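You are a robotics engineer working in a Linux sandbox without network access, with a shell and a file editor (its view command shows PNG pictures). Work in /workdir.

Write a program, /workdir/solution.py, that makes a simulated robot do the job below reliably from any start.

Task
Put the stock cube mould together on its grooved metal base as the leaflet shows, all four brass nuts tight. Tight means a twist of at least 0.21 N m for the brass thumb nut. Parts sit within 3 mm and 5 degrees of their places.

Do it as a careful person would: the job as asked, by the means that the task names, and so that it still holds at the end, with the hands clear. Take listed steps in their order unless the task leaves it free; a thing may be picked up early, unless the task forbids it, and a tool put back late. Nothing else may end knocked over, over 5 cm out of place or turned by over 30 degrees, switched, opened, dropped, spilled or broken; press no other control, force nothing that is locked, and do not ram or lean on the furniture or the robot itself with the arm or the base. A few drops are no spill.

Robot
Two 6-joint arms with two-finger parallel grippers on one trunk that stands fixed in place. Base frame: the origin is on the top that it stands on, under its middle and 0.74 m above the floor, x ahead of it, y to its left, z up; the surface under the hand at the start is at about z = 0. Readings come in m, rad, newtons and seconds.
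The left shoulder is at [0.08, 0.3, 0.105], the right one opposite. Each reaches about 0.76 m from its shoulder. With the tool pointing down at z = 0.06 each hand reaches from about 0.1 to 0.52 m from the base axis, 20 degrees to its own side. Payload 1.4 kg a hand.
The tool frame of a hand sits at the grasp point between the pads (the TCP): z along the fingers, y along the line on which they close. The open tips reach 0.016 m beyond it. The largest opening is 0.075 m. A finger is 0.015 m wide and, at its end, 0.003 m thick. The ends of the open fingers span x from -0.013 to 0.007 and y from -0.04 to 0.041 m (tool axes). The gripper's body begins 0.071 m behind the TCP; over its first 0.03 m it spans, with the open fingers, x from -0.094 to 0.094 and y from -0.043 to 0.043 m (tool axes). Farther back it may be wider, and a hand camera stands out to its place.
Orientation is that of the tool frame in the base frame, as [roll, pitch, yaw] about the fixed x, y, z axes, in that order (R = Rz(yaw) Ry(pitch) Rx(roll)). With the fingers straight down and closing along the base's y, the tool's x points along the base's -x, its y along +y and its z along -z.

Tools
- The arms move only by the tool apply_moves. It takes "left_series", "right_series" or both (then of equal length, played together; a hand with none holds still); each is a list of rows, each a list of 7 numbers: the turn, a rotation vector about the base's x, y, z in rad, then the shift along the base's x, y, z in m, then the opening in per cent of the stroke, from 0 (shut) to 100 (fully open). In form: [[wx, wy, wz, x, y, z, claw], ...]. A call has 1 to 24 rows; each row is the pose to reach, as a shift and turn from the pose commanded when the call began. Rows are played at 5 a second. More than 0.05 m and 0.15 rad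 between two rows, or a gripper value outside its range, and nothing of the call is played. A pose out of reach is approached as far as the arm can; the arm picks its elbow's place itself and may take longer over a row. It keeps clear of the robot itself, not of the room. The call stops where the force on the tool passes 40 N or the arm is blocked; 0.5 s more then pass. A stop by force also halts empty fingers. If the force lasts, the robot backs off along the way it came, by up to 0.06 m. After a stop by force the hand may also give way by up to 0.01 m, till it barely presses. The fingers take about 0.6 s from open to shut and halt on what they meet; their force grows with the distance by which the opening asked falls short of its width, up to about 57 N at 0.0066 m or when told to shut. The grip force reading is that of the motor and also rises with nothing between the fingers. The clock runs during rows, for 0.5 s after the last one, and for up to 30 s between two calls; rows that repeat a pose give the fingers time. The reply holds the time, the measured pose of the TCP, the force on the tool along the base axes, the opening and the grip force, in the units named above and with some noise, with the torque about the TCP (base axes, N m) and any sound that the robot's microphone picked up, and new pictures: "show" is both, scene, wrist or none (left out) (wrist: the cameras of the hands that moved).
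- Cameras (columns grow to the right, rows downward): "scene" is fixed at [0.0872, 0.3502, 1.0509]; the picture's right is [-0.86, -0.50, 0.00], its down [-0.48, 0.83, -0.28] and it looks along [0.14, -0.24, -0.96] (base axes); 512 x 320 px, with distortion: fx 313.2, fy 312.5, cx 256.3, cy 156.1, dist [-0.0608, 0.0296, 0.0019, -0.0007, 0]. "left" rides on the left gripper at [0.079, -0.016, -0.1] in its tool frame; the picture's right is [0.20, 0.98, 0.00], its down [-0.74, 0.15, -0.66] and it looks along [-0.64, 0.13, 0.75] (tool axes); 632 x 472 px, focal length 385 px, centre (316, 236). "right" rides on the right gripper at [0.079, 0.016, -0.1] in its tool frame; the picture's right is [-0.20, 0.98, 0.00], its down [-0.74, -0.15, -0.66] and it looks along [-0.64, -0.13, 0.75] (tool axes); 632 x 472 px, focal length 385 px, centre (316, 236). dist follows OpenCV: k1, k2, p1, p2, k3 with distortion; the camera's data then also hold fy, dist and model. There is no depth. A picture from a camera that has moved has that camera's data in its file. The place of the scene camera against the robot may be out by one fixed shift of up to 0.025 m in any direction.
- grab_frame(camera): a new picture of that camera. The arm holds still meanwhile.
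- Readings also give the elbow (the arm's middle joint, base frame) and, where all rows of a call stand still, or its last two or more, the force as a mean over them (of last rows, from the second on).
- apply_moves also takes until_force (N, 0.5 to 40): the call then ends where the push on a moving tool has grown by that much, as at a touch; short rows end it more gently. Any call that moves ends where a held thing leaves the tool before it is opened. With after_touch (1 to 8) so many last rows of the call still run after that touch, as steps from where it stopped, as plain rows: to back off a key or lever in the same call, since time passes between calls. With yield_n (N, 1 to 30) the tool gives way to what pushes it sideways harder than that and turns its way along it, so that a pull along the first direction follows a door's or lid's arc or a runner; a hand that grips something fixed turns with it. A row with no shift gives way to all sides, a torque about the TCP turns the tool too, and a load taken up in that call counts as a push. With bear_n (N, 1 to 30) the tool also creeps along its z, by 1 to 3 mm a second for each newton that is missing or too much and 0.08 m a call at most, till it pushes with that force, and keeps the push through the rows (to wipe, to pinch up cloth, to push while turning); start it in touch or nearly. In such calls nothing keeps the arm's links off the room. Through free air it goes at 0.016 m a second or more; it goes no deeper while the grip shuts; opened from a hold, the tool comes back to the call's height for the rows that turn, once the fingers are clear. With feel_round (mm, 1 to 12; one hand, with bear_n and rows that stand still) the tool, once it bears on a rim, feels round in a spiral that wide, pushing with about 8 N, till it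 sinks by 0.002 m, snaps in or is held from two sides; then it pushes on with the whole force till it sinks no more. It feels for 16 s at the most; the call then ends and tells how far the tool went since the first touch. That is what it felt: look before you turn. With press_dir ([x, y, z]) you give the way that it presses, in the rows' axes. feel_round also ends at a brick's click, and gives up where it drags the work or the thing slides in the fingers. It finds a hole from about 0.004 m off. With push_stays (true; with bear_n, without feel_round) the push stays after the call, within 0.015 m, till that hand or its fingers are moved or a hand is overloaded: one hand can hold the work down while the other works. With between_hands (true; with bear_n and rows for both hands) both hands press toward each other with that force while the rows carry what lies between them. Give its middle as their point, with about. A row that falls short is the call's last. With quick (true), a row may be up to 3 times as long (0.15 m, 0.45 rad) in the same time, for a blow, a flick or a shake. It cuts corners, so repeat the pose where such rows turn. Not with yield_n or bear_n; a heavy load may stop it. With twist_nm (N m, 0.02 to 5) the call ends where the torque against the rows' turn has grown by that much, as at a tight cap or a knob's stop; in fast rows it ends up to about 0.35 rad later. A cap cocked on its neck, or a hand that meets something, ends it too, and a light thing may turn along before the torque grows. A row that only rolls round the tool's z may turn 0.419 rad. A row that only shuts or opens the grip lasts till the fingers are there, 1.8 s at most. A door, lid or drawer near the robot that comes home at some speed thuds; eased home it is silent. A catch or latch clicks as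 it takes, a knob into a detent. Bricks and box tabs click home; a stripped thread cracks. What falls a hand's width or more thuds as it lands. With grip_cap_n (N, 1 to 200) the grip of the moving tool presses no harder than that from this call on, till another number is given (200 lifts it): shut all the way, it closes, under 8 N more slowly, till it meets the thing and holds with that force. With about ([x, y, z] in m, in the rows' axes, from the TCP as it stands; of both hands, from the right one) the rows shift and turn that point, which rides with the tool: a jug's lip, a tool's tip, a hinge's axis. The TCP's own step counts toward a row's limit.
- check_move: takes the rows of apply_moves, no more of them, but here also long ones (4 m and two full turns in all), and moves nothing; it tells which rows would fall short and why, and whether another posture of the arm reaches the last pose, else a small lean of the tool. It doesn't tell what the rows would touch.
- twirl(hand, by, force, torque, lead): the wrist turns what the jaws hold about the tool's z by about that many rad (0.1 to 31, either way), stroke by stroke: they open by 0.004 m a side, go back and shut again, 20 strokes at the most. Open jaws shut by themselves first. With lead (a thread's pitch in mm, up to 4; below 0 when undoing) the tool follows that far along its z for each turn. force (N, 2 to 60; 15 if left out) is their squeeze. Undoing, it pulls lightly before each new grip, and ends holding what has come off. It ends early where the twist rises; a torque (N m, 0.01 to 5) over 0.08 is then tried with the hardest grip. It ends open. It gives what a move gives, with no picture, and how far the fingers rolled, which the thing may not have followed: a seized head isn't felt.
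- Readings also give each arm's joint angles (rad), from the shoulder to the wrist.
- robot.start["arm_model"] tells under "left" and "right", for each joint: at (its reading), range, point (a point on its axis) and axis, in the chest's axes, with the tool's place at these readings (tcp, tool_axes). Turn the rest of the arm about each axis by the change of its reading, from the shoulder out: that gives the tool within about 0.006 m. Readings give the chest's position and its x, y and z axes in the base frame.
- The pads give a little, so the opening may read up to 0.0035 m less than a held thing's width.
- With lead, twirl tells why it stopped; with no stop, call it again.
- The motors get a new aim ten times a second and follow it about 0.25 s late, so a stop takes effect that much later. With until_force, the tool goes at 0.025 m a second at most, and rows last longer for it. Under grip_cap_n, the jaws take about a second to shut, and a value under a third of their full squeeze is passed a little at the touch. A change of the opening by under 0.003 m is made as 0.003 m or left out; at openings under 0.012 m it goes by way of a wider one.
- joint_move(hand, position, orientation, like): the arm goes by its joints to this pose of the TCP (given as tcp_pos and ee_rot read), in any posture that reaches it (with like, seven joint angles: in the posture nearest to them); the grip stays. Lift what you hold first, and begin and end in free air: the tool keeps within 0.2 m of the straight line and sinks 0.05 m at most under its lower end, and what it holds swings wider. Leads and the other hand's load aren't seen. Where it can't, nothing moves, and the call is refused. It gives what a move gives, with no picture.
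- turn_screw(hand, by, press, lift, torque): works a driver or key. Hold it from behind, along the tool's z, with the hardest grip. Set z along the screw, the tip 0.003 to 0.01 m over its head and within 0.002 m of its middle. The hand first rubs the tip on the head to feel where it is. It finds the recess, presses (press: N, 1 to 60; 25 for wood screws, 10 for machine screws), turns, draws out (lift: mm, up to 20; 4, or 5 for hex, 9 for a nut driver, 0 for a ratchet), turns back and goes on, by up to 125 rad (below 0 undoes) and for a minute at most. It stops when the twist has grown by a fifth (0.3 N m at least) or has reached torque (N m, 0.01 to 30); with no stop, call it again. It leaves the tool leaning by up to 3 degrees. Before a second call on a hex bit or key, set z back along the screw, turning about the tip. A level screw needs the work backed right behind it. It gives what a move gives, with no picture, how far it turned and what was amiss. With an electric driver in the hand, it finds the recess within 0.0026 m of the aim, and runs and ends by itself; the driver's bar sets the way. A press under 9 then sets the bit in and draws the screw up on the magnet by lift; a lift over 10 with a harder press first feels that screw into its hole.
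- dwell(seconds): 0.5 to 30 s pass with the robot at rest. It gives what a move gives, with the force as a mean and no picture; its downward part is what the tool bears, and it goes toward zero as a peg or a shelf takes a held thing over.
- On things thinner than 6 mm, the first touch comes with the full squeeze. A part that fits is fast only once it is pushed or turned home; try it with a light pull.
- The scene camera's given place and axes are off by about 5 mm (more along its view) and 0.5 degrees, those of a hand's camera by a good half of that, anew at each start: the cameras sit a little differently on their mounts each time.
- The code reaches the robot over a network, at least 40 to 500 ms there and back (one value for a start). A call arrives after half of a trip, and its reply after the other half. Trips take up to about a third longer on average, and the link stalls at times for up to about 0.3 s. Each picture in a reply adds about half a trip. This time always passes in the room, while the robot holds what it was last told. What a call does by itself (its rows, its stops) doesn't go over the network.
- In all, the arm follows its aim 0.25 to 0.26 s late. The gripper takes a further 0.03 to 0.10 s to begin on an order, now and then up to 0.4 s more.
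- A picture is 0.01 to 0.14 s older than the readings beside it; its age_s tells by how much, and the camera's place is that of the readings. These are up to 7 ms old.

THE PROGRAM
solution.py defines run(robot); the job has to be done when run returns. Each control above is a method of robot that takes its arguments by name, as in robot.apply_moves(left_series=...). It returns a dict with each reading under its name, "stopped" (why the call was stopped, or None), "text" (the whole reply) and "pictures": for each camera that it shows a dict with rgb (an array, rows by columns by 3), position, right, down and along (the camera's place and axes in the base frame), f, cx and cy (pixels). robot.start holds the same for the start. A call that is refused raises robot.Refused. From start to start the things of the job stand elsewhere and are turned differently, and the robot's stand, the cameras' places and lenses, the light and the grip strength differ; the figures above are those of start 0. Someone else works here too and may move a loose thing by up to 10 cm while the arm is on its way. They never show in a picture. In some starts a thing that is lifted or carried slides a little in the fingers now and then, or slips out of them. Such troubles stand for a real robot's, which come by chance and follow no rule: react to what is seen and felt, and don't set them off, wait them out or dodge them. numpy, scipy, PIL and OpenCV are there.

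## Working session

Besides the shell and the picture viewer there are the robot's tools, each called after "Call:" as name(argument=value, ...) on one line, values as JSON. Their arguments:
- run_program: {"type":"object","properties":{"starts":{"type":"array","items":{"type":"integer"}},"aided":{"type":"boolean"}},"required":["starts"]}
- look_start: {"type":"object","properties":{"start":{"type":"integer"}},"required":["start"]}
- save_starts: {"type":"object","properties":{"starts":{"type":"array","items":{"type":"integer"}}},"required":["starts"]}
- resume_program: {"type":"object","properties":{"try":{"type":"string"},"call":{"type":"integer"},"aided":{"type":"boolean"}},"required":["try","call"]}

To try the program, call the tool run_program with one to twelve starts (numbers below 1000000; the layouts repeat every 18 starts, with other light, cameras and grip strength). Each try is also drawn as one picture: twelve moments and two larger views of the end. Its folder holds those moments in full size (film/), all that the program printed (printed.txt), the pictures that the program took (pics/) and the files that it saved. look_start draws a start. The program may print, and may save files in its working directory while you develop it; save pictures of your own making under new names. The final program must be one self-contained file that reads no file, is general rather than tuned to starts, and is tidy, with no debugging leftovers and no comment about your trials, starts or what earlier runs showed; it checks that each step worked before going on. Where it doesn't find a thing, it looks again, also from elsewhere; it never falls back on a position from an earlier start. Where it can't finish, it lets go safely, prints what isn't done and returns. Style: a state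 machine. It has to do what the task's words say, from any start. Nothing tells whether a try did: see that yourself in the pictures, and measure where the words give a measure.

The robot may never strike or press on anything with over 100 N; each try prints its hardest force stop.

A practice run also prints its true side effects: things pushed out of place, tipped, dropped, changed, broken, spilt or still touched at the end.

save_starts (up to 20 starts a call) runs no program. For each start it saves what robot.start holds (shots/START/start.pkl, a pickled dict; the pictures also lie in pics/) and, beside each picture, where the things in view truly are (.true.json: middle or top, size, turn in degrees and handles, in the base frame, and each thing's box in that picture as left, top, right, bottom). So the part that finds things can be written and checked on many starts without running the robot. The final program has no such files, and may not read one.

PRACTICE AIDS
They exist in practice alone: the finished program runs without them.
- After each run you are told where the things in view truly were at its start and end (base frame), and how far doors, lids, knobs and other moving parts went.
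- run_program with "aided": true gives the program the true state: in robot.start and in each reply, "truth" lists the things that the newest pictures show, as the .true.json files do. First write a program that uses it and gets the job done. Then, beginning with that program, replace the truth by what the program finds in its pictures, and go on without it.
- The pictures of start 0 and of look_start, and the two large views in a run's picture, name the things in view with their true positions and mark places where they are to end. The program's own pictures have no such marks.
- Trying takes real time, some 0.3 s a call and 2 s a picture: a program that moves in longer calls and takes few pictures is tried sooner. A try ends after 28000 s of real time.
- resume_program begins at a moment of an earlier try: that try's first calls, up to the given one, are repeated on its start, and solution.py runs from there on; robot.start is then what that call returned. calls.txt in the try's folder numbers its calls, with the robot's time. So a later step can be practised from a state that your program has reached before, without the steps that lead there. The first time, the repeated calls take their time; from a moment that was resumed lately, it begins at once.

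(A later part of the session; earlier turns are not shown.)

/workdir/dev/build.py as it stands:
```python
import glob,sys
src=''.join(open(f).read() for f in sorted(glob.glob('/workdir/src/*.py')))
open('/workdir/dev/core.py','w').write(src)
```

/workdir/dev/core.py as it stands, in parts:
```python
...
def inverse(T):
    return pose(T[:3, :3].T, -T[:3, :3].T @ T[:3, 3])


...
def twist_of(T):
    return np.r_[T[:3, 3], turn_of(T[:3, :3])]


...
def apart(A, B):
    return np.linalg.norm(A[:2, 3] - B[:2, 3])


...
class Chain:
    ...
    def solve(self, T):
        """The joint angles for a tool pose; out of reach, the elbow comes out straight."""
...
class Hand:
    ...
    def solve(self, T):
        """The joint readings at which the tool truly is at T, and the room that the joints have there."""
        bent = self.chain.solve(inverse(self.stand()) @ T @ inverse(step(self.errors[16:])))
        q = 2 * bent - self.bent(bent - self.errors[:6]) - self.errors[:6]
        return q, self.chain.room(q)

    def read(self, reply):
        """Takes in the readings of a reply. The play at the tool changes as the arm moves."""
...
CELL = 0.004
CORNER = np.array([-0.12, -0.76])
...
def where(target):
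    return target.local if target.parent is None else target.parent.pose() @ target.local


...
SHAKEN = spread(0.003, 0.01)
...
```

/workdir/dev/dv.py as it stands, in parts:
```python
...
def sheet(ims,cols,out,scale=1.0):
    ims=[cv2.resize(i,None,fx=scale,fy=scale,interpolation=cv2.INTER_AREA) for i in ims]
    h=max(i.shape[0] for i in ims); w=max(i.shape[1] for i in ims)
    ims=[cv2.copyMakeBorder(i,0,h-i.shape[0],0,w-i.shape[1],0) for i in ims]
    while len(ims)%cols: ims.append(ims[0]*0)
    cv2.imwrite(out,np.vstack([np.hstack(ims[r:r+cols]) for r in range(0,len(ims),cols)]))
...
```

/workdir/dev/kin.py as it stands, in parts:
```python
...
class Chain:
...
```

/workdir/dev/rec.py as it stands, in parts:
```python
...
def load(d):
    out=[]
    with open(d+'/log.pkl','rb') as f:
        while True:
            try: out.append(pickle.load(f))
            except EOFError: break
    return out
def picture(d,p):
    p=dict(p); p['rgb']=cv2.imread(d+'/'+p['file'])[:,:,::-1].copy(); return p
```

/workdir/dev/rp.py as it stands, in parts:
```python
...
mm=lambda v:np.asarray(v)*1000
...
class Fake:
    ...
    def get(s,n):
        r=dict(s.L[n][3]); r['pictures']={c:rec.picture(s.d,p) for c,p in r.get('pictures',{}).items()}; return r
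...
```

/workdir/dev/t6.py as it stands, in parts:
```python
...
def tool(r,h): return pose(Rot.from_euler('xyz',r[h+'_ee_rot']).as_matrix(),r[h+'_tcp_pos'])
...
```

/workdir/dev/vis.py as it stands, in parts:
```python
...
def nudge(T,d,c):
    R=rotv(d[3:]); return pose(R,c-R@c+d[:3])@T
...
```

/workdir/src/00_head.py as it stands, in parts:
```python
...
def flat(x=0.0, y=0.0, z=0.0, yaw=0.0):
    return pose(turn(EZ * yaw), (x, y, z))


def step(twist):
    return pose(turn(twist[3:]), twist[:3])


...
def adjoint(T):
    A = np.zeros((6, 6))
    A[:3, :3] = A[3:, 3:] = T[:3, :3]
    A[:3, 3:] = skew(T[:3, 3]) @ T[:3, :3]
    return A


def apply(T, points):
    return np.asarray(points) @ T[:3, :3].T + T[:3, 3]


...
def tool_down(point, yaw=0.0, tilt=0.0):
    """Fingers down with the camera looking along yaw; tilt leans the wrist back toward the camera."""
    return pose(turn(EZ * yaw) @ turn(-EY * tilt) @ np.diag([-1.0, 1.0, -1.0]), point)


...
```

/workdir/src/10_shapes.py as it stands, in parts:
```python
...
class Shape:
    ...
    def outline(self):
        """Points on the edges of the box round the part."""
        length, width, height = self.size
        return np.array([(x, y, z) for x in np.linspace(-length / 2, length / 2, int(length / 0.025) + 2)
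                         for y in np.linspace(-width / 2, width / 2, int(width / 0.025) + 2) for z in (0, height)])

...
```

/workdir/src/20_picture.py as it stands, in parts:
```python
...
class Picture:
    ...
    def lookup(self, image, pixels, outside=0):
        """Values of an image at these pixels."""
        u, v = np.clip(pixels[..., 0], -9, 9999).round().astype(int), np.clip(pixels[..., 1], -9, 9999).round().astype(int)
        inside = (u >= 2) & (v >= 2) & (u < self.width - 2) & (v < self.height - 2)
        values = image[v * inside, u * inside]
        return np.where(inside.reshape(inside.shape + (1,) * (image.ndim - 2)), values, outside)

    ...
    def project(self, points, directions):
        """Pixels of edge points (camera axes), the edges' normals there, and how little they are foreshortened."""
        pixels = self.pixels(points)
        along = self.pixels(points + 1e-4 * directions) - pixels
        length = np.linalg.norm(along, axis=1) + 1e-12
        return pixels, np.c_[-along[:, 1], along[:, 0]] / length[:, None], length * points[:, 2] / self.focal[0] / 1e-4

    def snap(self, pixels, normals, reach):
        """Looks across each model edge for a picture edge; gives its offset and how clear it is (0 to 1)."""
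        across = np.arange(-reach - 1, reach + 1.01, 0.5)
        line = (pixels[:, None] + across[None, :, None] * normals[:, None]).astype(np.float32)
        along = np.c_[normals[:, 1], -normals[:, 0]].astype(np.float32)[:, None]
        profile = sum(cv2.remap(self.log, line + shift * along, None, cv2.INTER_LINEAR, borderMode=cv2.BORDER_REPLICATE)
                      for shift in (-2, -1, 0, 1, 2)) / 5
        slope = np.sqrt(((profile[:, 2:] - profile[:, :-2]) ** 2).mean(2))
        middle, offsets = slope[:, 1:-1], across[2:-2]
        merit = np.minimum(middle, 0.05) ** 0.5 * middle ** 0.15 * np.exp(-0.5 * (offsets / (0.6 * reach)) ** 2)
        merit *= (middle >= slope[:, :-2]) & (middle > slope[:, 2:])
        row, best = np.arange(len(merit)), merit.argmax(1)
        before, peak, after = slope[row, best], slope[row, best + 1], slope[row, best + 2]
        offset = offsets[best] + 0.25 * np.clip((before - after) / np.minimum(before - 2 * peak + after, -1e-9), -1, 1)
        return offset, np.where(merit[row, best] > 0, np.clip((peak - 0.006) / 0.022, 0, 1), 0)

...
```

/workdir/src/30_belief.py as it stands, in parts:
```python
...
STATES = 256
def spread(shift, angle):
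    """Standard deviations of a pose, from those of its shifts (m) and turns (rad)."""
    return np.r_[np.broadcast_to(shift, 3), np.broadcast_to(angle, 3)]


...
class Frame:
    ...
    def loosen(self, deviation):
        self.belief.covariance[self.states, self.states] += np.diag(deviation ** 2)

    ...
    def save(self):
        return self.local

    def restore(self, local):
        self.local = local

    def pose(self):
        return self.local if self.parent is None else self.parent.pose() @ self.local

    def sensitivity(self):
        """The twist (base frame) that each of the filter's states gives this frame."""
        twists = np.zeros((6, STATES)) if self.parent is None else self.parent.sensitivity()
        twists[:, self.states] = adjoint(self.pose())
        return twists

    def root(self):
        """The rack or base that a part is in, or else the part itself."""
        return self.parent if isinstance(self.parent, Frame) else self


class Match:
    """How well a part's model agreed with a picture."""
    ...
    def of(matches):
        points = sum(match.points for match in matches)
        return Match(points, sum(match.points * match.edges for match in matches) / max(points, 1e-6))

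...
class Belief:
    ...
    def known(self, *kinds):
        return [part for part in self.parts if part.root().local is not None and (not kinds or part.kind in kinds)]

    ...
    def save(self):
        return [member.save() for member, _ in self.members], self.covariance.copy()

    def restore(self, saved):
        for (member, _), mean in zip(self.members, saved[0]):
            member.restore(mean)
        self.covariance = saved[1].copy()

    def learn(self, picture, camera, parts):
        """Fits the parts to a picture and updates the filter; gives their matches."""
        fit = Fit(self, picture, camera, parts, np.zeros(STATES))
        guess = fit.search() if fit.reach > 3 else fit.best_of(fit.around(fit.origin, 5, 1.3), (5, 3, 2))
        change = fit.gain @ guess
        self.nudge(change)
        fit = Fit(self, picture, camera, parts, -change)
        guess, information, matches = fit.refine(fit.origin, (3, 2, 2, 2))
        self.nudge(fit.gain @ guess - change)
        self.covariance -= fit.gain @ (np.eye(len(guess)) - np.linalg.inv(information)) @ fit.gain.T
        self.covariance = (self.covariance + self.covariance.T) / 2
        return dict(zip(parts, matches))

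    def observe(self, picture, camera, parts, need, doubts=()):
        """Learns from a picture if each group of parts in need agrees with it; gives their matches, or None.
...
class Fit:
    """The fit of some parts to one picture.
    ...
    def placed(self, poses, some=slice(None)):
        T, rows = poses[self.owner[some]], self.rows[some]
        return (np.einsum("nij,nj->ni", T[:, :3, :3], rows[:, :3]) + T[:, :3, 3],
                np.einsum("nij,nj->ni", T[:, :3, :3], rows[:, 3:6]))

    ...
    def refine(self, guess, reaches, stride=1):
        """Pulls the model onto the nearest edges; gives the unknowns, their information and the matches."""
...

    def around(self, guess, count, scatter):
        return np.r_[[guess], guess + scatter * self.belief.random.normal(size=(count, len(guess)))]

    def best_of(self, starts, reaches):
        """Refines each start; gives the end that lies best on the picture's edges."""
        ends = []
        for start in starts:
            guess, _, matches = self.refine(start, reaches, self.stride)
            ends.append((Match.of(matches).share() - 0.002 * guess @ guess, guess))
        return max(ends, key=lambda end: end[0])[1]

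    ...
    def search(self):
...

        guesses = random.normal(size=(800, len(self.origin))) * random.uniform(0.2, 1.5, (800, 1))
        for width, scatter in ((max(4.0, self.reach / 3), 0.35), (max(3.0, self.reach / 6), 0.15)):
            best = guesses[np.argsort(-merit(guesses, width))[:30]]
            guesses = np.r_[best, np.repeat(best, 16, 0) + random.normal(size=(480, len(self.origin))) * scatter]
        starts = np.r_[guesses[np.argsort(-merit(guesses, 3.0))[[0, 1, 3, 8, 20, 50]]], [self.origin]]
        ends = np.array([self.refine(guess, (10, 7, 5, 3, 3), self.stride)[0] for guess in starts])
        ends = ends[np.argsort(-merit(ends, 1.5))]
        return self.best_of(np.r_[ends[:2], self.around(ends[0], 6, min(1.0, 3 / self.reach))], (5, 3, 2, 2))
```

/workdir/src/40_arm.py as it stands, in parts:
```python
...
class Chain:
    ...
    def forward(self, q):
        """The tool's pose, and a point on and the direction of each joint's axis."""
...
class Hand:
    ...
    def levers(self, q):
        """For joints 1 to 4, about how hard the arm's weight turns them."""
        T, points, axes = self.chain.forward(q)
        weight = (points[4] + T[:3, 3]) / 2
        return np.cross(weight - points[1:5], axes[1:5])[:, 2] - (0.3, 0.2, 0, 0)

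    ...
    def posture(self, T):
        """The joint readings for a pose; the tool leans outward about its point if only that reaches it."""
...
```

```bash
cd /workdir && python3 - <<'E'
p='src/20_picture.py'; s=open(p).read()
a=s.index('    def snap('); b=s.index('        middle, offsets = slope[:, 1:-1]')
s=s[:a]+'''    def contrast(self, pixels, normals, reach):
        """How fast the picture changes across each model edge, at offsets half a pixel apart."""
        across = np.arange(-reach - 1, reach + 1.01, 0.5)
        line = (pixels[:, None] + across[None, :, None] * normals[:, None]).astype(np.float32)
        along = np.c_[normals[:, 1], -normals[:, 0]].astype(np.float32)[:, None]
        profile = sum(cv2.remap(self.log, line + shift * along, None, cv2.INTER_LINEAR, borderMode=cv2.BORDER_REPLICATE)
                      for shift in (-2, -1, 0, 1, 2)) / 5
        return np.sqrt(((profile[:, 2:] - profile[:, :-2]) ** 2).mean(2))

    def nearest(self, pixels, normals, reach):
        """For each model edge and each half pixel across it, the offset of the nearest picture edge and how clear it is."""
        slope = self.contrast(pixels, normals, reach)
        middle, index = slope[:, 1:-1], np.arange(4 * reach + 1)
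        peaks = (middle >= slope[:, :-2]) & (middle > slope[:, 2:]) & (middle > 0.016)
        before = np.maximum.accumulate(np.where(peaks, index, -999), 1)
        after = np.minimum.accumulate(np.where(peaks, index, 999)[:, ::-1], 1)[:, ::-1]
        best = np.where(index - before < after - index, before, after)
        return best / 2 - reach, np.clip((np.take_along_axis(middle, np.clip(best, 0, index[-1]), 1) - 0.006) / 0.022, 0, 1)

    def snap(self, pixels, normals, reach):
        """Looks across each model edge for a picture edge; gives its offset and how clear it is (0 to 1)."""
        slope = self.contrast(pixels, normals, reach)
'''+s[b:]
s=s.replace("middle, offsets = slope[:, 1:-1], across[2:-2]","middle, offsets = slope[:, 1:-1], np.arange(-reach, reach + 0.01, 0.5)")
open(p,'w').write(s)
p='src/30_belief.py'; s=open(p).read()
a=s.index('    def around('); b=s.index('    def best_of(')
s=s[:a]+'''    def swarm(self, centre, count=250):
        """Lets many guesses round one slide onto edges at once, in a linear model; gives the best different ends."""
        poses, some = self.poses(centre), np.arange(0, len(self.rows), self.stride)
        points, directions = self.placed(poses, some)
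        pixels, normals, _ = self.picture.project(points, directions)
        free = self.picture.lookup(self.picture.free, pixels) > 0
        if free.sum() < 6:
            return []
        some, reach = some[free], int(np.clip(3.5 * self.reach, 8, 40))
        offsets, clarities = self.picture.nearest(pixels[free], normals[free], reach)
        slopes = self.slopes(poses, points[free], normals[free], some)
        axes = np.linalg.svd(slopes, full_matrices=False)[2][:14]
        slopes, middle, size = slopes @ axes.T, axes @ centre, len(axes)
        products = (slopes[:, :, None] * slopes[:, None]).reshape(len(some), -1)
        scatter = self.belief.random.uniform(0.05, 0.6, (count, 1)) * reach / max(self.reach, 2.5)
        moves = scatter * self.belief.random.normal(size=(count, size))
        for width in np.geomspace(reach / 2.5, 1.5, 10):
            shifts = moves @ slopes.T
            at = np.arange(len(some)), np.clip(2 * (shifts + reach) + 0.5, 0, 4 * reach).astype(int)
            gaps, clarity = offsets[at] - shifts, clarities[at] * self.rows[some, 12]
            weight = clarity / (1 + (gaps / width) ** 2) ** 2 / width ** 2
            moves += np.linalg.solve(np.eye(size) + (weight @ products).reshape(-1, size, size),
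                                     ((weight * gaps) @ slopes - middle - moves)[..., None])[..., 0]
        merit = (clarity * np.exp(-0.4 * gaps ** 2)).sum(1) / self.rows[some, 12].sum() - 0.001 * ((middle + moves) ** 2).sum(1)
        ends = []
        while len(ends) < 3 and merit.max() > 0:
            ends.append(centre + moves[merit.argmax()] @ axes)
            merit[np.abs(shifts - shifts[merit.argmax()]).mean(1) < 0.7] = 0
        return ends

'''+s[b:]
s=s.replace("fit.best_of(fit.around(fit.origin, 5, 1.3), (5, 3, 2))","fit.best_of([fit.origin, *fit.swarm(fit.origin)])")
s=s.replace("    def best_of(self, starts, reaches):","    def best_of(self, starts):").replace("self.refine(start, reaches, self.stride)","self.refine(start, (5, 3, 2, 2), self.stride)")
s=s.replace("        return self.best_of(np.r_[ends[:2], self.around(ends[0], 6, min(1.0, 3 / self.reach))], (5, 3, 2, 2))","        return self.best_of([*ends[:2], *self.swarm(ends[0])])")
open(p,'w').write(s)
E
cp dev/core.py /tmp/core_old.py; python3 dev/build.py
cat > dev/bench.py <<'E'
import sys,os
if os.environ.get('OLD'):
    import importlib.util; sp=importlib.util.spec_from_file_location('core','/tmp/core_old.py'); m=importlib.util.module_from_spec(sp); sys.modules['core']=m; sp.loader.exec_module(m)
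from rp import *
import glob,time
rng=np.random.default_rng(1); res=[]; t0=time.time(); fix='fix' in sys.argv
for f in sorted(glob.glob('/workdir/bench/*.pkl')):
    B,pic,cam,parts,need,doubts=pickle.load(open(f,'rb')); h=cam.parent; root=need[0][0].root()
    pic.log=np.log(cv2.GaussianBlur(pic.rgb.astype(np.float32),(0,0),0.7)+12)
    def qual():
        F=Fit(B,pic,cam,parts,np.zeros(STATES)); m=dict(zip(parts,F.refine(F.origin,(2,))[2])); return Match.of([m[p] for p in need[0]]).edges
    if fix:
        q0=qual(); s=B.save(); best=q0,s
        for k in (0,1,1,2,2):
            B.restore(s); h.loosen(SHAKEN*k); B.learn(pic,cam,parts)
            if qual()>best[0]+0.03: best=qual(),B.save()
        B.restore((best[1][0],s[1])); pic._edge_maps=pic._colours=pic.log=None
        if best[0]>q0 or best[0]<0.7: print(f[-16:],round(q0,2),round(best[0],2)); pickle.dump((B,pic,cam,parts,need,doubts),open(f,'wb'))
        continue
    T0=inverse(root.pose())@h.pose(); q0=qual(); s=B.save()
    for k in range(2):
        B.restore(s); h.errors[16:]+=rng.normal(size=6)*spread(0.003,0.01)
        held=[h.held] if h.held else []
        ok=B.observe(pic,cam,parts,need,doubts if os.environ.get('OLD') else eval(os.environ.get('D','doubts')))
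        e=np.linalg.norm(twist_of(inverse(T0)@inverse(root.pose())@h.pose())[:3])*1000
        res.append((bool(ok),e,qual()-q0))
        if 'v' in sys.argv and (not ok or e>1.5): print(f[-16:],root.kind,bool(ok),round(e,1),round(q0,2),round(qual(),2))
if not fix:
    r=np.array(res); print('n',len(r),'failed',int((r[:,0]==0).sum()),'wrong>1.5mm',int(((r[:,0]==1)&(r[:,1]>1.5)).sum()),'poorer',int(((r[:,0]==1)&(r[:,2]<-0.06)).sum()),'time',round((time.time()-t0)/len(r),2))
E
cd dev; export OMP_NUM_THREADS=1; python3 bench.py fix; (OLD=1 python3 bench.py > /tmp/o.txt & python3 bench.py v; wait; cat /tmp/o.txt)
```

```text
_start0_0292.pkl 0.26 0.26
_start0_0371.pkl 0.82 0.85
_start0_0441.pkl 0.82 0.86
_start1_0235.pkl 0.79 0.82
_start1_0262.pkl 0.76 0.79
_start1_0332.pkl 0.08 0.08
_start1_0352.pkl 0.75 0.78
_start1_0364.pkl 0.75 0.79
_start1_0402.pkl 0.0 0.0
_start3_0047.pkl 0.59 0.86
_start3_0055.pkl 0.59 0.78
_start3_0063.pkl 0.6 0.87
_start3_0071.pkl 0.62 0.84
_start3_0079.pkl 0.59 0.85
_start3_0087.pkl 0.61 0.81
_start3_0095.pkl 0.58 0.75
_start3_0111.pkl 0.53 0.68
_start0_0106.pkl long rack True 2.0 0.83 0.69
_start0_0167.pkl base True 2.1 0.79 0.75
_start0_0181.pkl cross rack True 1.9 0.87 0.79
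_start0_0217.pkl base True 2.5 0.8 0.64
_start0_0233.pkl cross rack True 3.5 0.86 0.73
_start0_0233.pkl cross rack True 3.4 0.86 0.74
_start0_0292.pkl lid True 6.4 0.26 0.74
_start0_0292.pkl lid True 7.4 0.26 0.82
_start0_0301.pkl base True 1.6 0.83 0.83
_start0_0301.pkl base True 2.5 0.83 0.7
_start0_0332.pkl bar True 8.2 0.87 0.66
_start0_0360.pkl bar True 1.7 0.92 0.88
_start0_0360.pkl bar True 2.2 0.92 0.81
_start0_0371.pkl base True 2.6 0.85 0.79
_start0_0411.pkl nut True 1.7 0.83 0.8
_start0_0420.pkl base True 2.0 0.89 0.88
_start0_0420.pkl base True 1.8 0.89 0.86
_start0_0432.pkl nut True 2.1 0.76 0.7
_start0_0441.pkl base True 2.0 0.86 0.77
_start0_0441.pkl base True 1.6 0.86 0.75
_start1_0056.pkl long rack True 4.1 0.81 0.68
_start1_0056.pkl long rack True 1.8 0.81 0.77
_start1_0102.pkl long rack True 1.8 0.81 0.67
_start1_0124.pkl cross rack True 1.6 0.9 0.87
_start1_0133.pkl base True 3.3 0.8 0.67
_start1_0145.pkl cross rack True 3.3 0.89 0.81
_start1_0224.pkl cross rack True 2.4 0.85 0.81
_start1_0249.pkl cross rack True 1.6 0.86 0.84
_start1_0249.pkl cross rack True 3.8 0.86 0.69
_start1_0278.pkl lid True 1.5 0.77 0.65
_start1_0278.pkl lid True 3.0 0.77 0.65
_start1_0317.pkl base True 3.4 0.87 0.78
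_start1_0317.pkl base True 3.8 0.87 0.75
_start1_0332.pkl bar False 5.1 0.08 0.06
_start1_0332.pkl bar False 4.3 0.08 0.12
_start1_0341.pkl bar True 2.1 0.93 0.7
_start1_0341.pkl bar True 3.1 0.93 0.88
_start1_0376.pkl base True 2.6 0.82 0.74
_start1_0376.pkl base True 1.7 0.82 0.82
_start1_0386.pkl nut True 3.4 0.89 0.84
_start1_0386.pkl nut True 2.4 0.89 0.81
_start1_0402.pkl base False 4.9 0.0 0.0
_start1_0402.pkl base False 5.2 0.0 0.0
_start3_0063.pkl base True 2.7 0.87 0.65
_start3_0095.pkl base True 2.1 0.75 0.56
_start3_0103.pkl base True 1.8 0.84 0.75
_start3_0111.pkl base True 1.6 0.68 0.77
_start3_0111.pkl base True 4.1 0.68 0.67
n 146 failed 4 wrong>1.5mm 44 poorer 33 time 0.47
n 146 failed 5 wrong>1.5mm 46 poorer 31 time 0.54
```

```bash
cd /workdir/dev && rm ../bench/*start0_0292.pkl ../bench/*start1_0332.pkl ../bench/*start1_0402.pkl ../bench/*start3_0111.pkl ../bench/*start3_0095.pkl; python3 - <<'E'
from rp import *
for run,n in (('015_start0',461),('017_start0',449),('017_start1',384)):
    j=pickle.load(open(f'/workdir/runs/{run}/ck/{n:04d}.pkl','rb'))
    for h in j.bench.hands:
        print(run,h.side[0],mm(h.errors[:6]),mm(h.errors[6:12]),mm(h.errors[12:16]),'sd',mm(np.sqrt(np.diag(j.bench.belief.covariance)[h.states][12:16])), mm(h.dead_band))
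for r in (0.14,0.3,0.45): print(r,mm(h.levers(h.posture(tool_down(h.chain.foot+(r,0,0.06))))))
E
```

```text
015_start0 l [-11.3  10.4   7.9   1.4 -10.3 -41.1] [  4.2  -1.7  -0.    2.3 -17.5   8.7] [24.1 17.3 38.6 16.1] sd [ 4.8 16.4 22.4 27.5] [ 5.7 16.   7.7 10.7  8.   6.7]
015_start0 r [  8.6   8.2 -10.2 -60.7  -9.3  39.8] [ -5.1  -0.9  -0.8  -7.8 -13.9   6.2] [24.6 22.4 42.2  0.4] sd [ 9.  18.5 26.1 29.5] [ 5.7 10.2  7.3  9.3 10.5  6.7]
017_start0 l [-12.7  11.2   8.7   0.1  -9.5 -40.5] [  4.2  -1.3   0.1   2.5 -17.5   9.7] [22.4 10.3 43.6 14. ] sd [ 5.1 16.8 23.9 28. ] [ 6.6 13.2  7.7 10.7  8.9  6.1]
017_start0 r [  8.3  13.1  -3.5 -70.9 -10.   38. ] [ -3.7  -0.4   1.9  -7.  -14.    6. ] [18.5 14.5 24.5  4.4] sd [ 8.8 18.3 25.3 29.5] [ 5.4 13.8 10.   9.5 10.6  7.3]
017_start1 l [ -7.7  18.8   4.6  15.    0.7 -40.7] [  3.5  -1.1  -0.4   2.3 -23.1   6.2] [14.2 12.9 11.9 15.3] sd [ 4.6 17.  24.7 27.5] [ 6.3 11.3 10.7 10.   8.3  5.2]
017_start1 r [  6.    8.9  -1.2 -26.7 -12.6   7.7] [ -2.1  -0.2   0.   -6.2 -16.6   3.8] [17.8 13.5 28.3  2.1] sd [ 8.  19.2 27.6 29.9] [ 5.4 12.2  9.2 10.  10.   6.4]
0.14 [-158.2   16.8  -28.2   -0.9]
0.3 [  1.7  17.7 -27.7  -0.8]
0.45 [146.7  30.8 -17.8  -0.7]
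```

```bash
cd /workdir/dev && cat > ext.py <<'E'
import sys,os,importlib.util
sp=importlib.util.spec_from_file_location('core','/tmp/core_old.py'); m=importlib.util.module_from_spec(sp); sys.modules['core']=m; sp.loader.exec_module(m)
from rp import *
import glob
for run in sys.argv[1:]:
    F=Fake('/workdir/runs/'+run,0); out={}
    ns=[int(f[-8:-4]) for f in sorted(glob.glob(f'/workdir/runs/{run}/ck/*.pkl'))]
    o=Belief.observe
    def f(B,pic,cam,parts,need,doubts=()):
        r=o(B,pic,cam,parts,need,doubts); h=cam.parent
        if r and F.n and F.n not in out:
            s=B.save(); rs=B.random.bit_generator.state
            for root in {p.root() for p in parts if p.root().kind in('base','long rack','cross rack')}:
                fam=[p for p in parts if p.root() is root]; B.restore(s); h.loosen(spread(0.02,0.1))
                Ft=Fit(B,pic,cam,fam,np.zeros(STATES)); g,I,m=Ft.refine(Ft.origin,(3,3,2,2,2,2)); M=Match.of(m)
                if M.points>100 and M.edges>0.72:
                    B.nudge(Ft.gain@g); B.covariance-=Ft.gain@(np.eye(len(g))-np.linalg.inv(I))@Ft.gain.T
                    tw=adjoint(inverse(cam.pose()))@(cam.sensitivity()-root.sensitivity())
                    out.setdefault(F.n,[]).append((h.side,h.q.copy(),h.motors.copy(),root.kind,inverse(root.pose())@cam.pose(),tw@B.covariance@tw.T,root.pose(),cam.local))
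            B.restore(s); B.random.bit_generator.state=rs
        return r
    Belief.observe=f
    for a,b in zip(ns,ns[1:]):
        j=pickle.load(open(f'/workdir/runs/{run}/ck/{a:04d}.pkl','rb')); F.n=a; F.halt=b
        for x in [j,j.bench,*j.bench.hands]: x.robot=F
        try: getattr(j,j.state)()
        except Exception as e: pass
    Belief.observe=o
    pickle.dump(out,open(f'/tmp/ext_{run}.pkl','wb')); print(run,len(out))
E
export OMP_NUM_THREADS=1; (python3 ext.py 017_start0 017_start2 & python3 ext.py 017_start1 017_start3; wait)
cat > fitarm.py <<'E'
from rp import *
from scipy.optimize import least_squares
import sys
def fit(run,side,sig):
    D=[d for v in pickle.load(open(f'/tmp/ext_{run}.pkl','rb')).values() for d in v if d[0]==side]
    st=rec.load('/workdir/runs/'+run)[0][3]; C=Chain(st,side); kinds=sorted({d[3] for d in D}); P0={d[3]:d[6] for d in D}; cam0=D[-1][7]
    tr={}
    for t in st['truth']: tr.setdefault(t['name'],[]).append(t['centre'][:2])
    tp={'base':tr['mould base'][0],'long rack':np.mean(tr['long slat'],0),'cross rack':np.mean(tr['cross slat'],0)}
    pre=[]
    for d in D:
        T,pts,ax=C.forward(d[1]); w=(pts[4]+T[:3,3])/2
        pre.append((np.cross(w-pts[1:5],ax[1:5])[:,2]-(0.3,0.2,0,0),np.linalg.inv(np.linalg.cholesky(d[5]+np.diag(spread(0.0006,0.002)**2)))))
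    foot=pose(np.eye(3),C.foot)
    sg=np.r_[0.012,0.03,0.03,0.04,0.04,0.045,spread(sig['st'],sig['st']*3.3),np.full(4,sig['sag']),np.full(6,sig['gain']),spread(0.0005,0.003),np.full(6,sig['bl']),np.tile([.01,.01,.03],len(kinds))]
    def res(z,raw=False):
        x=z*sg; out=[]; P={k:P0[k]@flat(x[34+3*i],x[35+3*i],0,x[36+3*i]) for i,k in enumerate(kinds)}
        S=foot@step(x[6:12])@inverse(foot); cam=cam0@step(x[22:28])
        for d,(lv,W) in zip(D,pre):
            q=d[1]+x[:6]+np.r_[0,x[12:16]*lv,0]+x[16:22]*(d[1]-(0,.5,1.4,1.2,1.57,0))
            e=twist_of(inverse(P[d[3]]@d[4])@S@C.tool(q)@cam); out.append(e if raw else W@e)
        if raw: return np.array(out)
        return np.r_[np.ravel(out),z,np.ravel([(P[k][:2,3]-tp[k])/0.0005 for k in kinds])]
    z=np.zeros(len(sg))
    for it in range(3):
        r=res(z); J=np.array([(res(z+1e-4*e)-r)/1e-4 for e in np.eye(len(z))]).T; z-=np.linalg.lstsq(J,r,rcond=None)[0]
    x=mm(z*sg); print(run[-1],side[0],len(D),'cost',round((res(z)**2).sum()),'rms',mm(res(z,1).std(0)),'off',x[:6],'stand',x[6:12],'sag',x[12:16],'gain',x[16:22].round())
for sig in (dict(st=.003,sag=.02,gain=1e-6,bl=1e-6),dict(st=.003,sag=.2,gain=1e-6,bl=1e-6),dict(st=.003,sag=.2,gain=.02,bl=1e-6)):
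    print(sig)
    for run in '0123': fit('017_start'+run,'left',sig)
E
python3 fitarm.py
```

```text
017_start1 141
017_start3 21
017_start0 146
017_start2 5
{'st': 0.003, 'sag': 0.02, 'gain': 1e-06, 'bl': 1e-06}
0 l 172 cost 378 rms [1.  0.7 0.9 2.7 3.6 2.8] off [ -3.2   7.6  12.8  -1.7  -8.6 -41. ] stand [  3.8  -1.5   0.6   1.7 -15.8   2.1] sag [25.7  6.7 28.1  4.2] gain [ 0.  0. -0. -0. -0. -0.]
1 l 173 cost 357 rms [0.9 0.9 1.1 2.9 3.1 2.7] off [ -3.1  19.2   5.9  13.4   1.8 -40.2] stand [  6.6  -3.3   0.6   1.3 -22.9   2.1] sag [ 7.8 15.6  5.1  8.7] gain [-0. -0. -0.  0. -0.  0.]
2 l 5 cost 45 rms [0.5 1.2 1.1 2.9 1.5 1.5] off [  7.4   4.6 -13.5 -46.2  23.1 -39.1] stand [-13.5  -1.2  -0.2  -2.2  -5.9  -5. ] sag [17.9  5.8  3.2 -0.3] gain [ 0.  0. -0. -0.  0. -0.]
3 l 26 cost 45 rms [0.6 1.  1.  3.4 2.9 2.3] off [ 6.8 16.3  5.2 11.7 45.4 21.3] stand [  6.   -2.2  -0.2  -1.1 -22.7  -4.6] sag [20.4 11.1 12.6 -0.7] gain [ 0.  0. -0. -0. -0. -0.]
{'st': 0.003, 'sag': 0.2, 'gain': 1e-06, 'bl': 1e-06}
0 l 172 cost 369 rms [1.  0.7 0.9 2.7 3.6 2.9] off [ -3.2   8.   13.8  -1.9  -8.2 -40.8] stand [  3.8  -1.6   0.9   1.7 -15.9   2.2] sag [ 26.3 -28.2  98.5  80.3] gain [ 0. -0. -0.  0. -0. -0.]
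1 l 173 cost 355 rms [0.9 0.9 1.1 2.9 3.1 2.7] off [ -3.   19.3   6.   12.6   1.8 -40.2] stand [  6.6  -3.3   0.9   1.2 -23.2   2.1] sag [ 8.2 22.6 10.4 59.8] gain [-0. -0. -0.  0. -0.  0.]
2 l 5 cost 42 rms [0.6 1.3 1.  3.7 1.2 1.5] off [  7.5   3.9 -13.3 -46.1  25.4 -35.6] stand [-13.3  -2.1  -0.2  -4.9  -5.8  -5.1] sag [ 36.7  59.4  20.6 -31.3] gain [ 0. -0. -0. -0.  0. -0.]
3 l 26 cost 40 rms [0.6 0.9 1.  2.8 2.9 2.3] off [ 6.  16.1  2.8 15.  46.6 20.7] stand [  5.8  -2.7  -0.7  -1.1 -22.5  -4.1] sag [ 17.3  -7.  129.  -51.5] gain [ 0. -0.  0.  0. -0. -0.]
{'st': 0.003, 'sag': 0.2, 'gain': 0.02, 'bl': 1e-06}
0 l 172 cost 361 rms [1.  0.7 0.9 2.7 3.5 2.9] off [ -3.2   4.3  17.3  -0.9  -8.1 -40.9] stand [  3.9  -1.6   0.8   1.3 -16.3   2.1] sag [  88.8 -106.1  149.1   33.7] gain [  0. -17.  -1.   1. -12.  -0.]
1 l 173 cost 342 rms [1.  0.9 1.2 2.9 3.3 2.6] off [ -2.7  15.5   9.5  12.    2.  -40.3] stand [  6.5  -3.2   1.    0.9 -23.3   1.8] sag [ 68.9 -30.9  46.8  48.1] gain [ -1. -18.  -2.   0.  -5.   1.]
2 l 5 cost 41 rms [0.8 1.3 1.  3.7 1.6 2.1] off [  6.4   0.5  -9.  -44.4  25.6 -36.5] stand [-12.6  -2.5  -0.5  -5.3  -4.7  -4.4] sag [ 43.9  31.8 -21.2 -30. ] gain [ 3. -0. -4. -3.  5. -3.]
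3 l 26 cost 39 rms [0.6 0.8 1.  2.7 2.8 2.3] off [ 5.7 14.3  3.8 14.7 46.7 21. ] stand [  6.1  -2.7  -0.5  -0.5 -21.8  -3.9] sag [ 31.8 -12.5 177.4 -37.7] gain [ 1. -1.  3.  5. -6. -0.]
```

```bash
cd /workdir/dev && head -60 ../runs/017_start2/dbg.txt | grep -v travel | cut -c1-170; cat > v2.py <<'E'
from rp import *
def chart(j):
    R=j.bench.room; im=np.dstack([R.bare*90,R.bare*90,np.clip(R.heights*1500,0,255)]).astype('uint8'); im=cv2.resize(im,None,fx=2.4,fy=2.4,interpolation=0)
    for p in j.bench.belief.known():
        for q in (apply(p.pose(),p.shape.outline())[:,:2]-CORNER)/CELL*2.4: cv2.circle(im,(int(q[1]),int(q[0])),1,(0,255,255),-1)
    return im[::-1,::-1].copy()
if __name__=='__main__':
    sheet([chart(pickle.load(open(f'/workdir/runs/017_start{k}/ck/{n:04d}.pkl','rb'))) for k,n in ((0,455),(1,384),(2,34),(3,30))],2,'/tmp/a.png')
E
python3 v2.py
```

```text
[0] STATE survey 0s
[0]    obs l OK f87:0.89 0.2s F [-0.7  0.4 -0.4] op 75.0
[0]    obs r OK f87:0.94 0.1s F [ 0.5 -0.4  0.3] op 75.0
[2]    obs l OK n85:0.85 0.1s F [ 0.  -0.6  0.3] op 75.0
[2]   confirm nut [264. -12.] []
[2]    obs l OK n85:0.87 0.0s F [ 0.  -0.6  0.3] op 75.0
[2]   confirm nut [252. -72.] []
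[2]    obs l OK n85:0.65 0.0s F [ 0.  -0.6  0.3] op 75.0
[2]   confirm nut [236.  24.] []
[2]    obs l OK n85:0.66 0.0s F [ 0.  -0.6  0.3] op 75.0
[2]   confirm nut [228. -32.] []
[4]    obs l OK b450:0.51 0.1s F [ 1.1 -1.2  0.9] op 75.0
[4]   confirm base [352.  96.] []
[4]    obs l OK b121:0.75 0.1s F [ 1.1 -1.2  0.9] op 75.0
[4]   confirm bar [256. 308.] [array([248.1, 306.9])]
[6]    obs l OK b188:0.73 0.2s F [-0.4 -1.7  0.6] op 75.0
[6]    obs l OK l924:0.71 0.1s F [-0.4 -1.7  0.6] op 75.0
[6]   confirm long rack [280. 320.] [array([289.9, 317.4])]
[6]    obs l FAIL b82:0.46 0.0s F [-0.4 -1.7  0.6] op 75.0
[6]   confirm bar [216. 304.] [array([238.1, 298.4])]
[6]    obs l OK n85:0.77 0.0s F [-0.4 -1.7  0.6] op 75.0
[6]   confirm nut [264. -12.] [array([261.6, -12. ])]
[6]    obs l FAIL n85:0.21 0.0s F [-0.4 -1.7  0.6] op 75.0
[6]   confirm nut [236.  24.] [array([261.6, -12. ])]
[6]    obs l FAIL n48:0.23 0.0s F [-0.4 -1.7  0.6] op 75.0
[6]   confirm nut [284. -40.] [array([261.6, -12. ])]
[6]    obs l OK n28:0.72 0.0s F [-0.4 -1.7  0.6] op 75.0
[6]   confirm nut [316. -80.] [array([261.6, -12. ])]
[8]    obs l OK l952:0.75 0.3s F [ 0.6 -1.3 -1.4] op 75.0
[8]    obs l FAIL b188:0.28 0.0s F [ 0.6 -1.3 -1.4] op 75.0
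[8]   confirm bar [216. 304.] [array([241. , 298.1])]
[10]    obs l OK l1031:0.81 0.2s F [ 1.1 -0.2 -0.1] op 75.0
[10]    obs l FAIL b131:0.35 0.0s F [ 1.1 -0.2 -0.1] op 75.0
[10]   confirm bar [216. 304.] [array([241.7, 297.7])]
[12]    obs l OK l513:0.82 0.2s F [1.3 0.6 0.8] op 75.0
[14]    obs l OK l46:0.92 0.2s F [ 0.9 -0.2 -1.1] op 75.0
[17]    obs r OK n85:0.88 0.2s F [1.6 1.  1.3] op 75.0
[17]    obs r OK b99:0.97 0.1s F [1.6 1.  1.3] op 75.0
[17]   confirm bar [ 364. -168.] [array([240.7, 296.1])]
[17]    obs r OK n85:0.86 0.1s F [1.6 1.  1.3] op 75.0
[17]   confirm nut [252. -72.] [array([254.7, -14.8]), array([242.6, -75.8])]
[17]    obs r OK n85:0.89 0.1s F [1.6 1.  1.3] op 75.0
[17]   confirm nut [ 248. -212.] [array([253.7, -15.4]), array([241.5, -76. ]), array([ 245. , -209.5])]
[17]    obs r OK n85:0.91 0.1s F [1.6 1.  1.3] op 75.0
[17]   confirm nut [236.  24.] [array([253.7, -15.4]), array([241.5, -76. ]), array([ 245. , -209.5])]
[17]    obs r OK n85:0.91 0.2s F [1.6 1.  1.3] op 75.0
[17]   confirm nut [228. -32.] [array([253.7, -15.4]), array([241.5, -76. ]), array([ 245. , -209.5])]
[19]    obs r OK n255:0.90 0.5s F [0.4 1.9 1.3] op 75.0
[19]    obs r OK b130:0.93 0.1s F [0.4 1.9 1.3] op 75.0
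[19]   confirm bar [ 352. -188.] [array([239.6, 292.8]), array([ 356.4, -187.5])]
```

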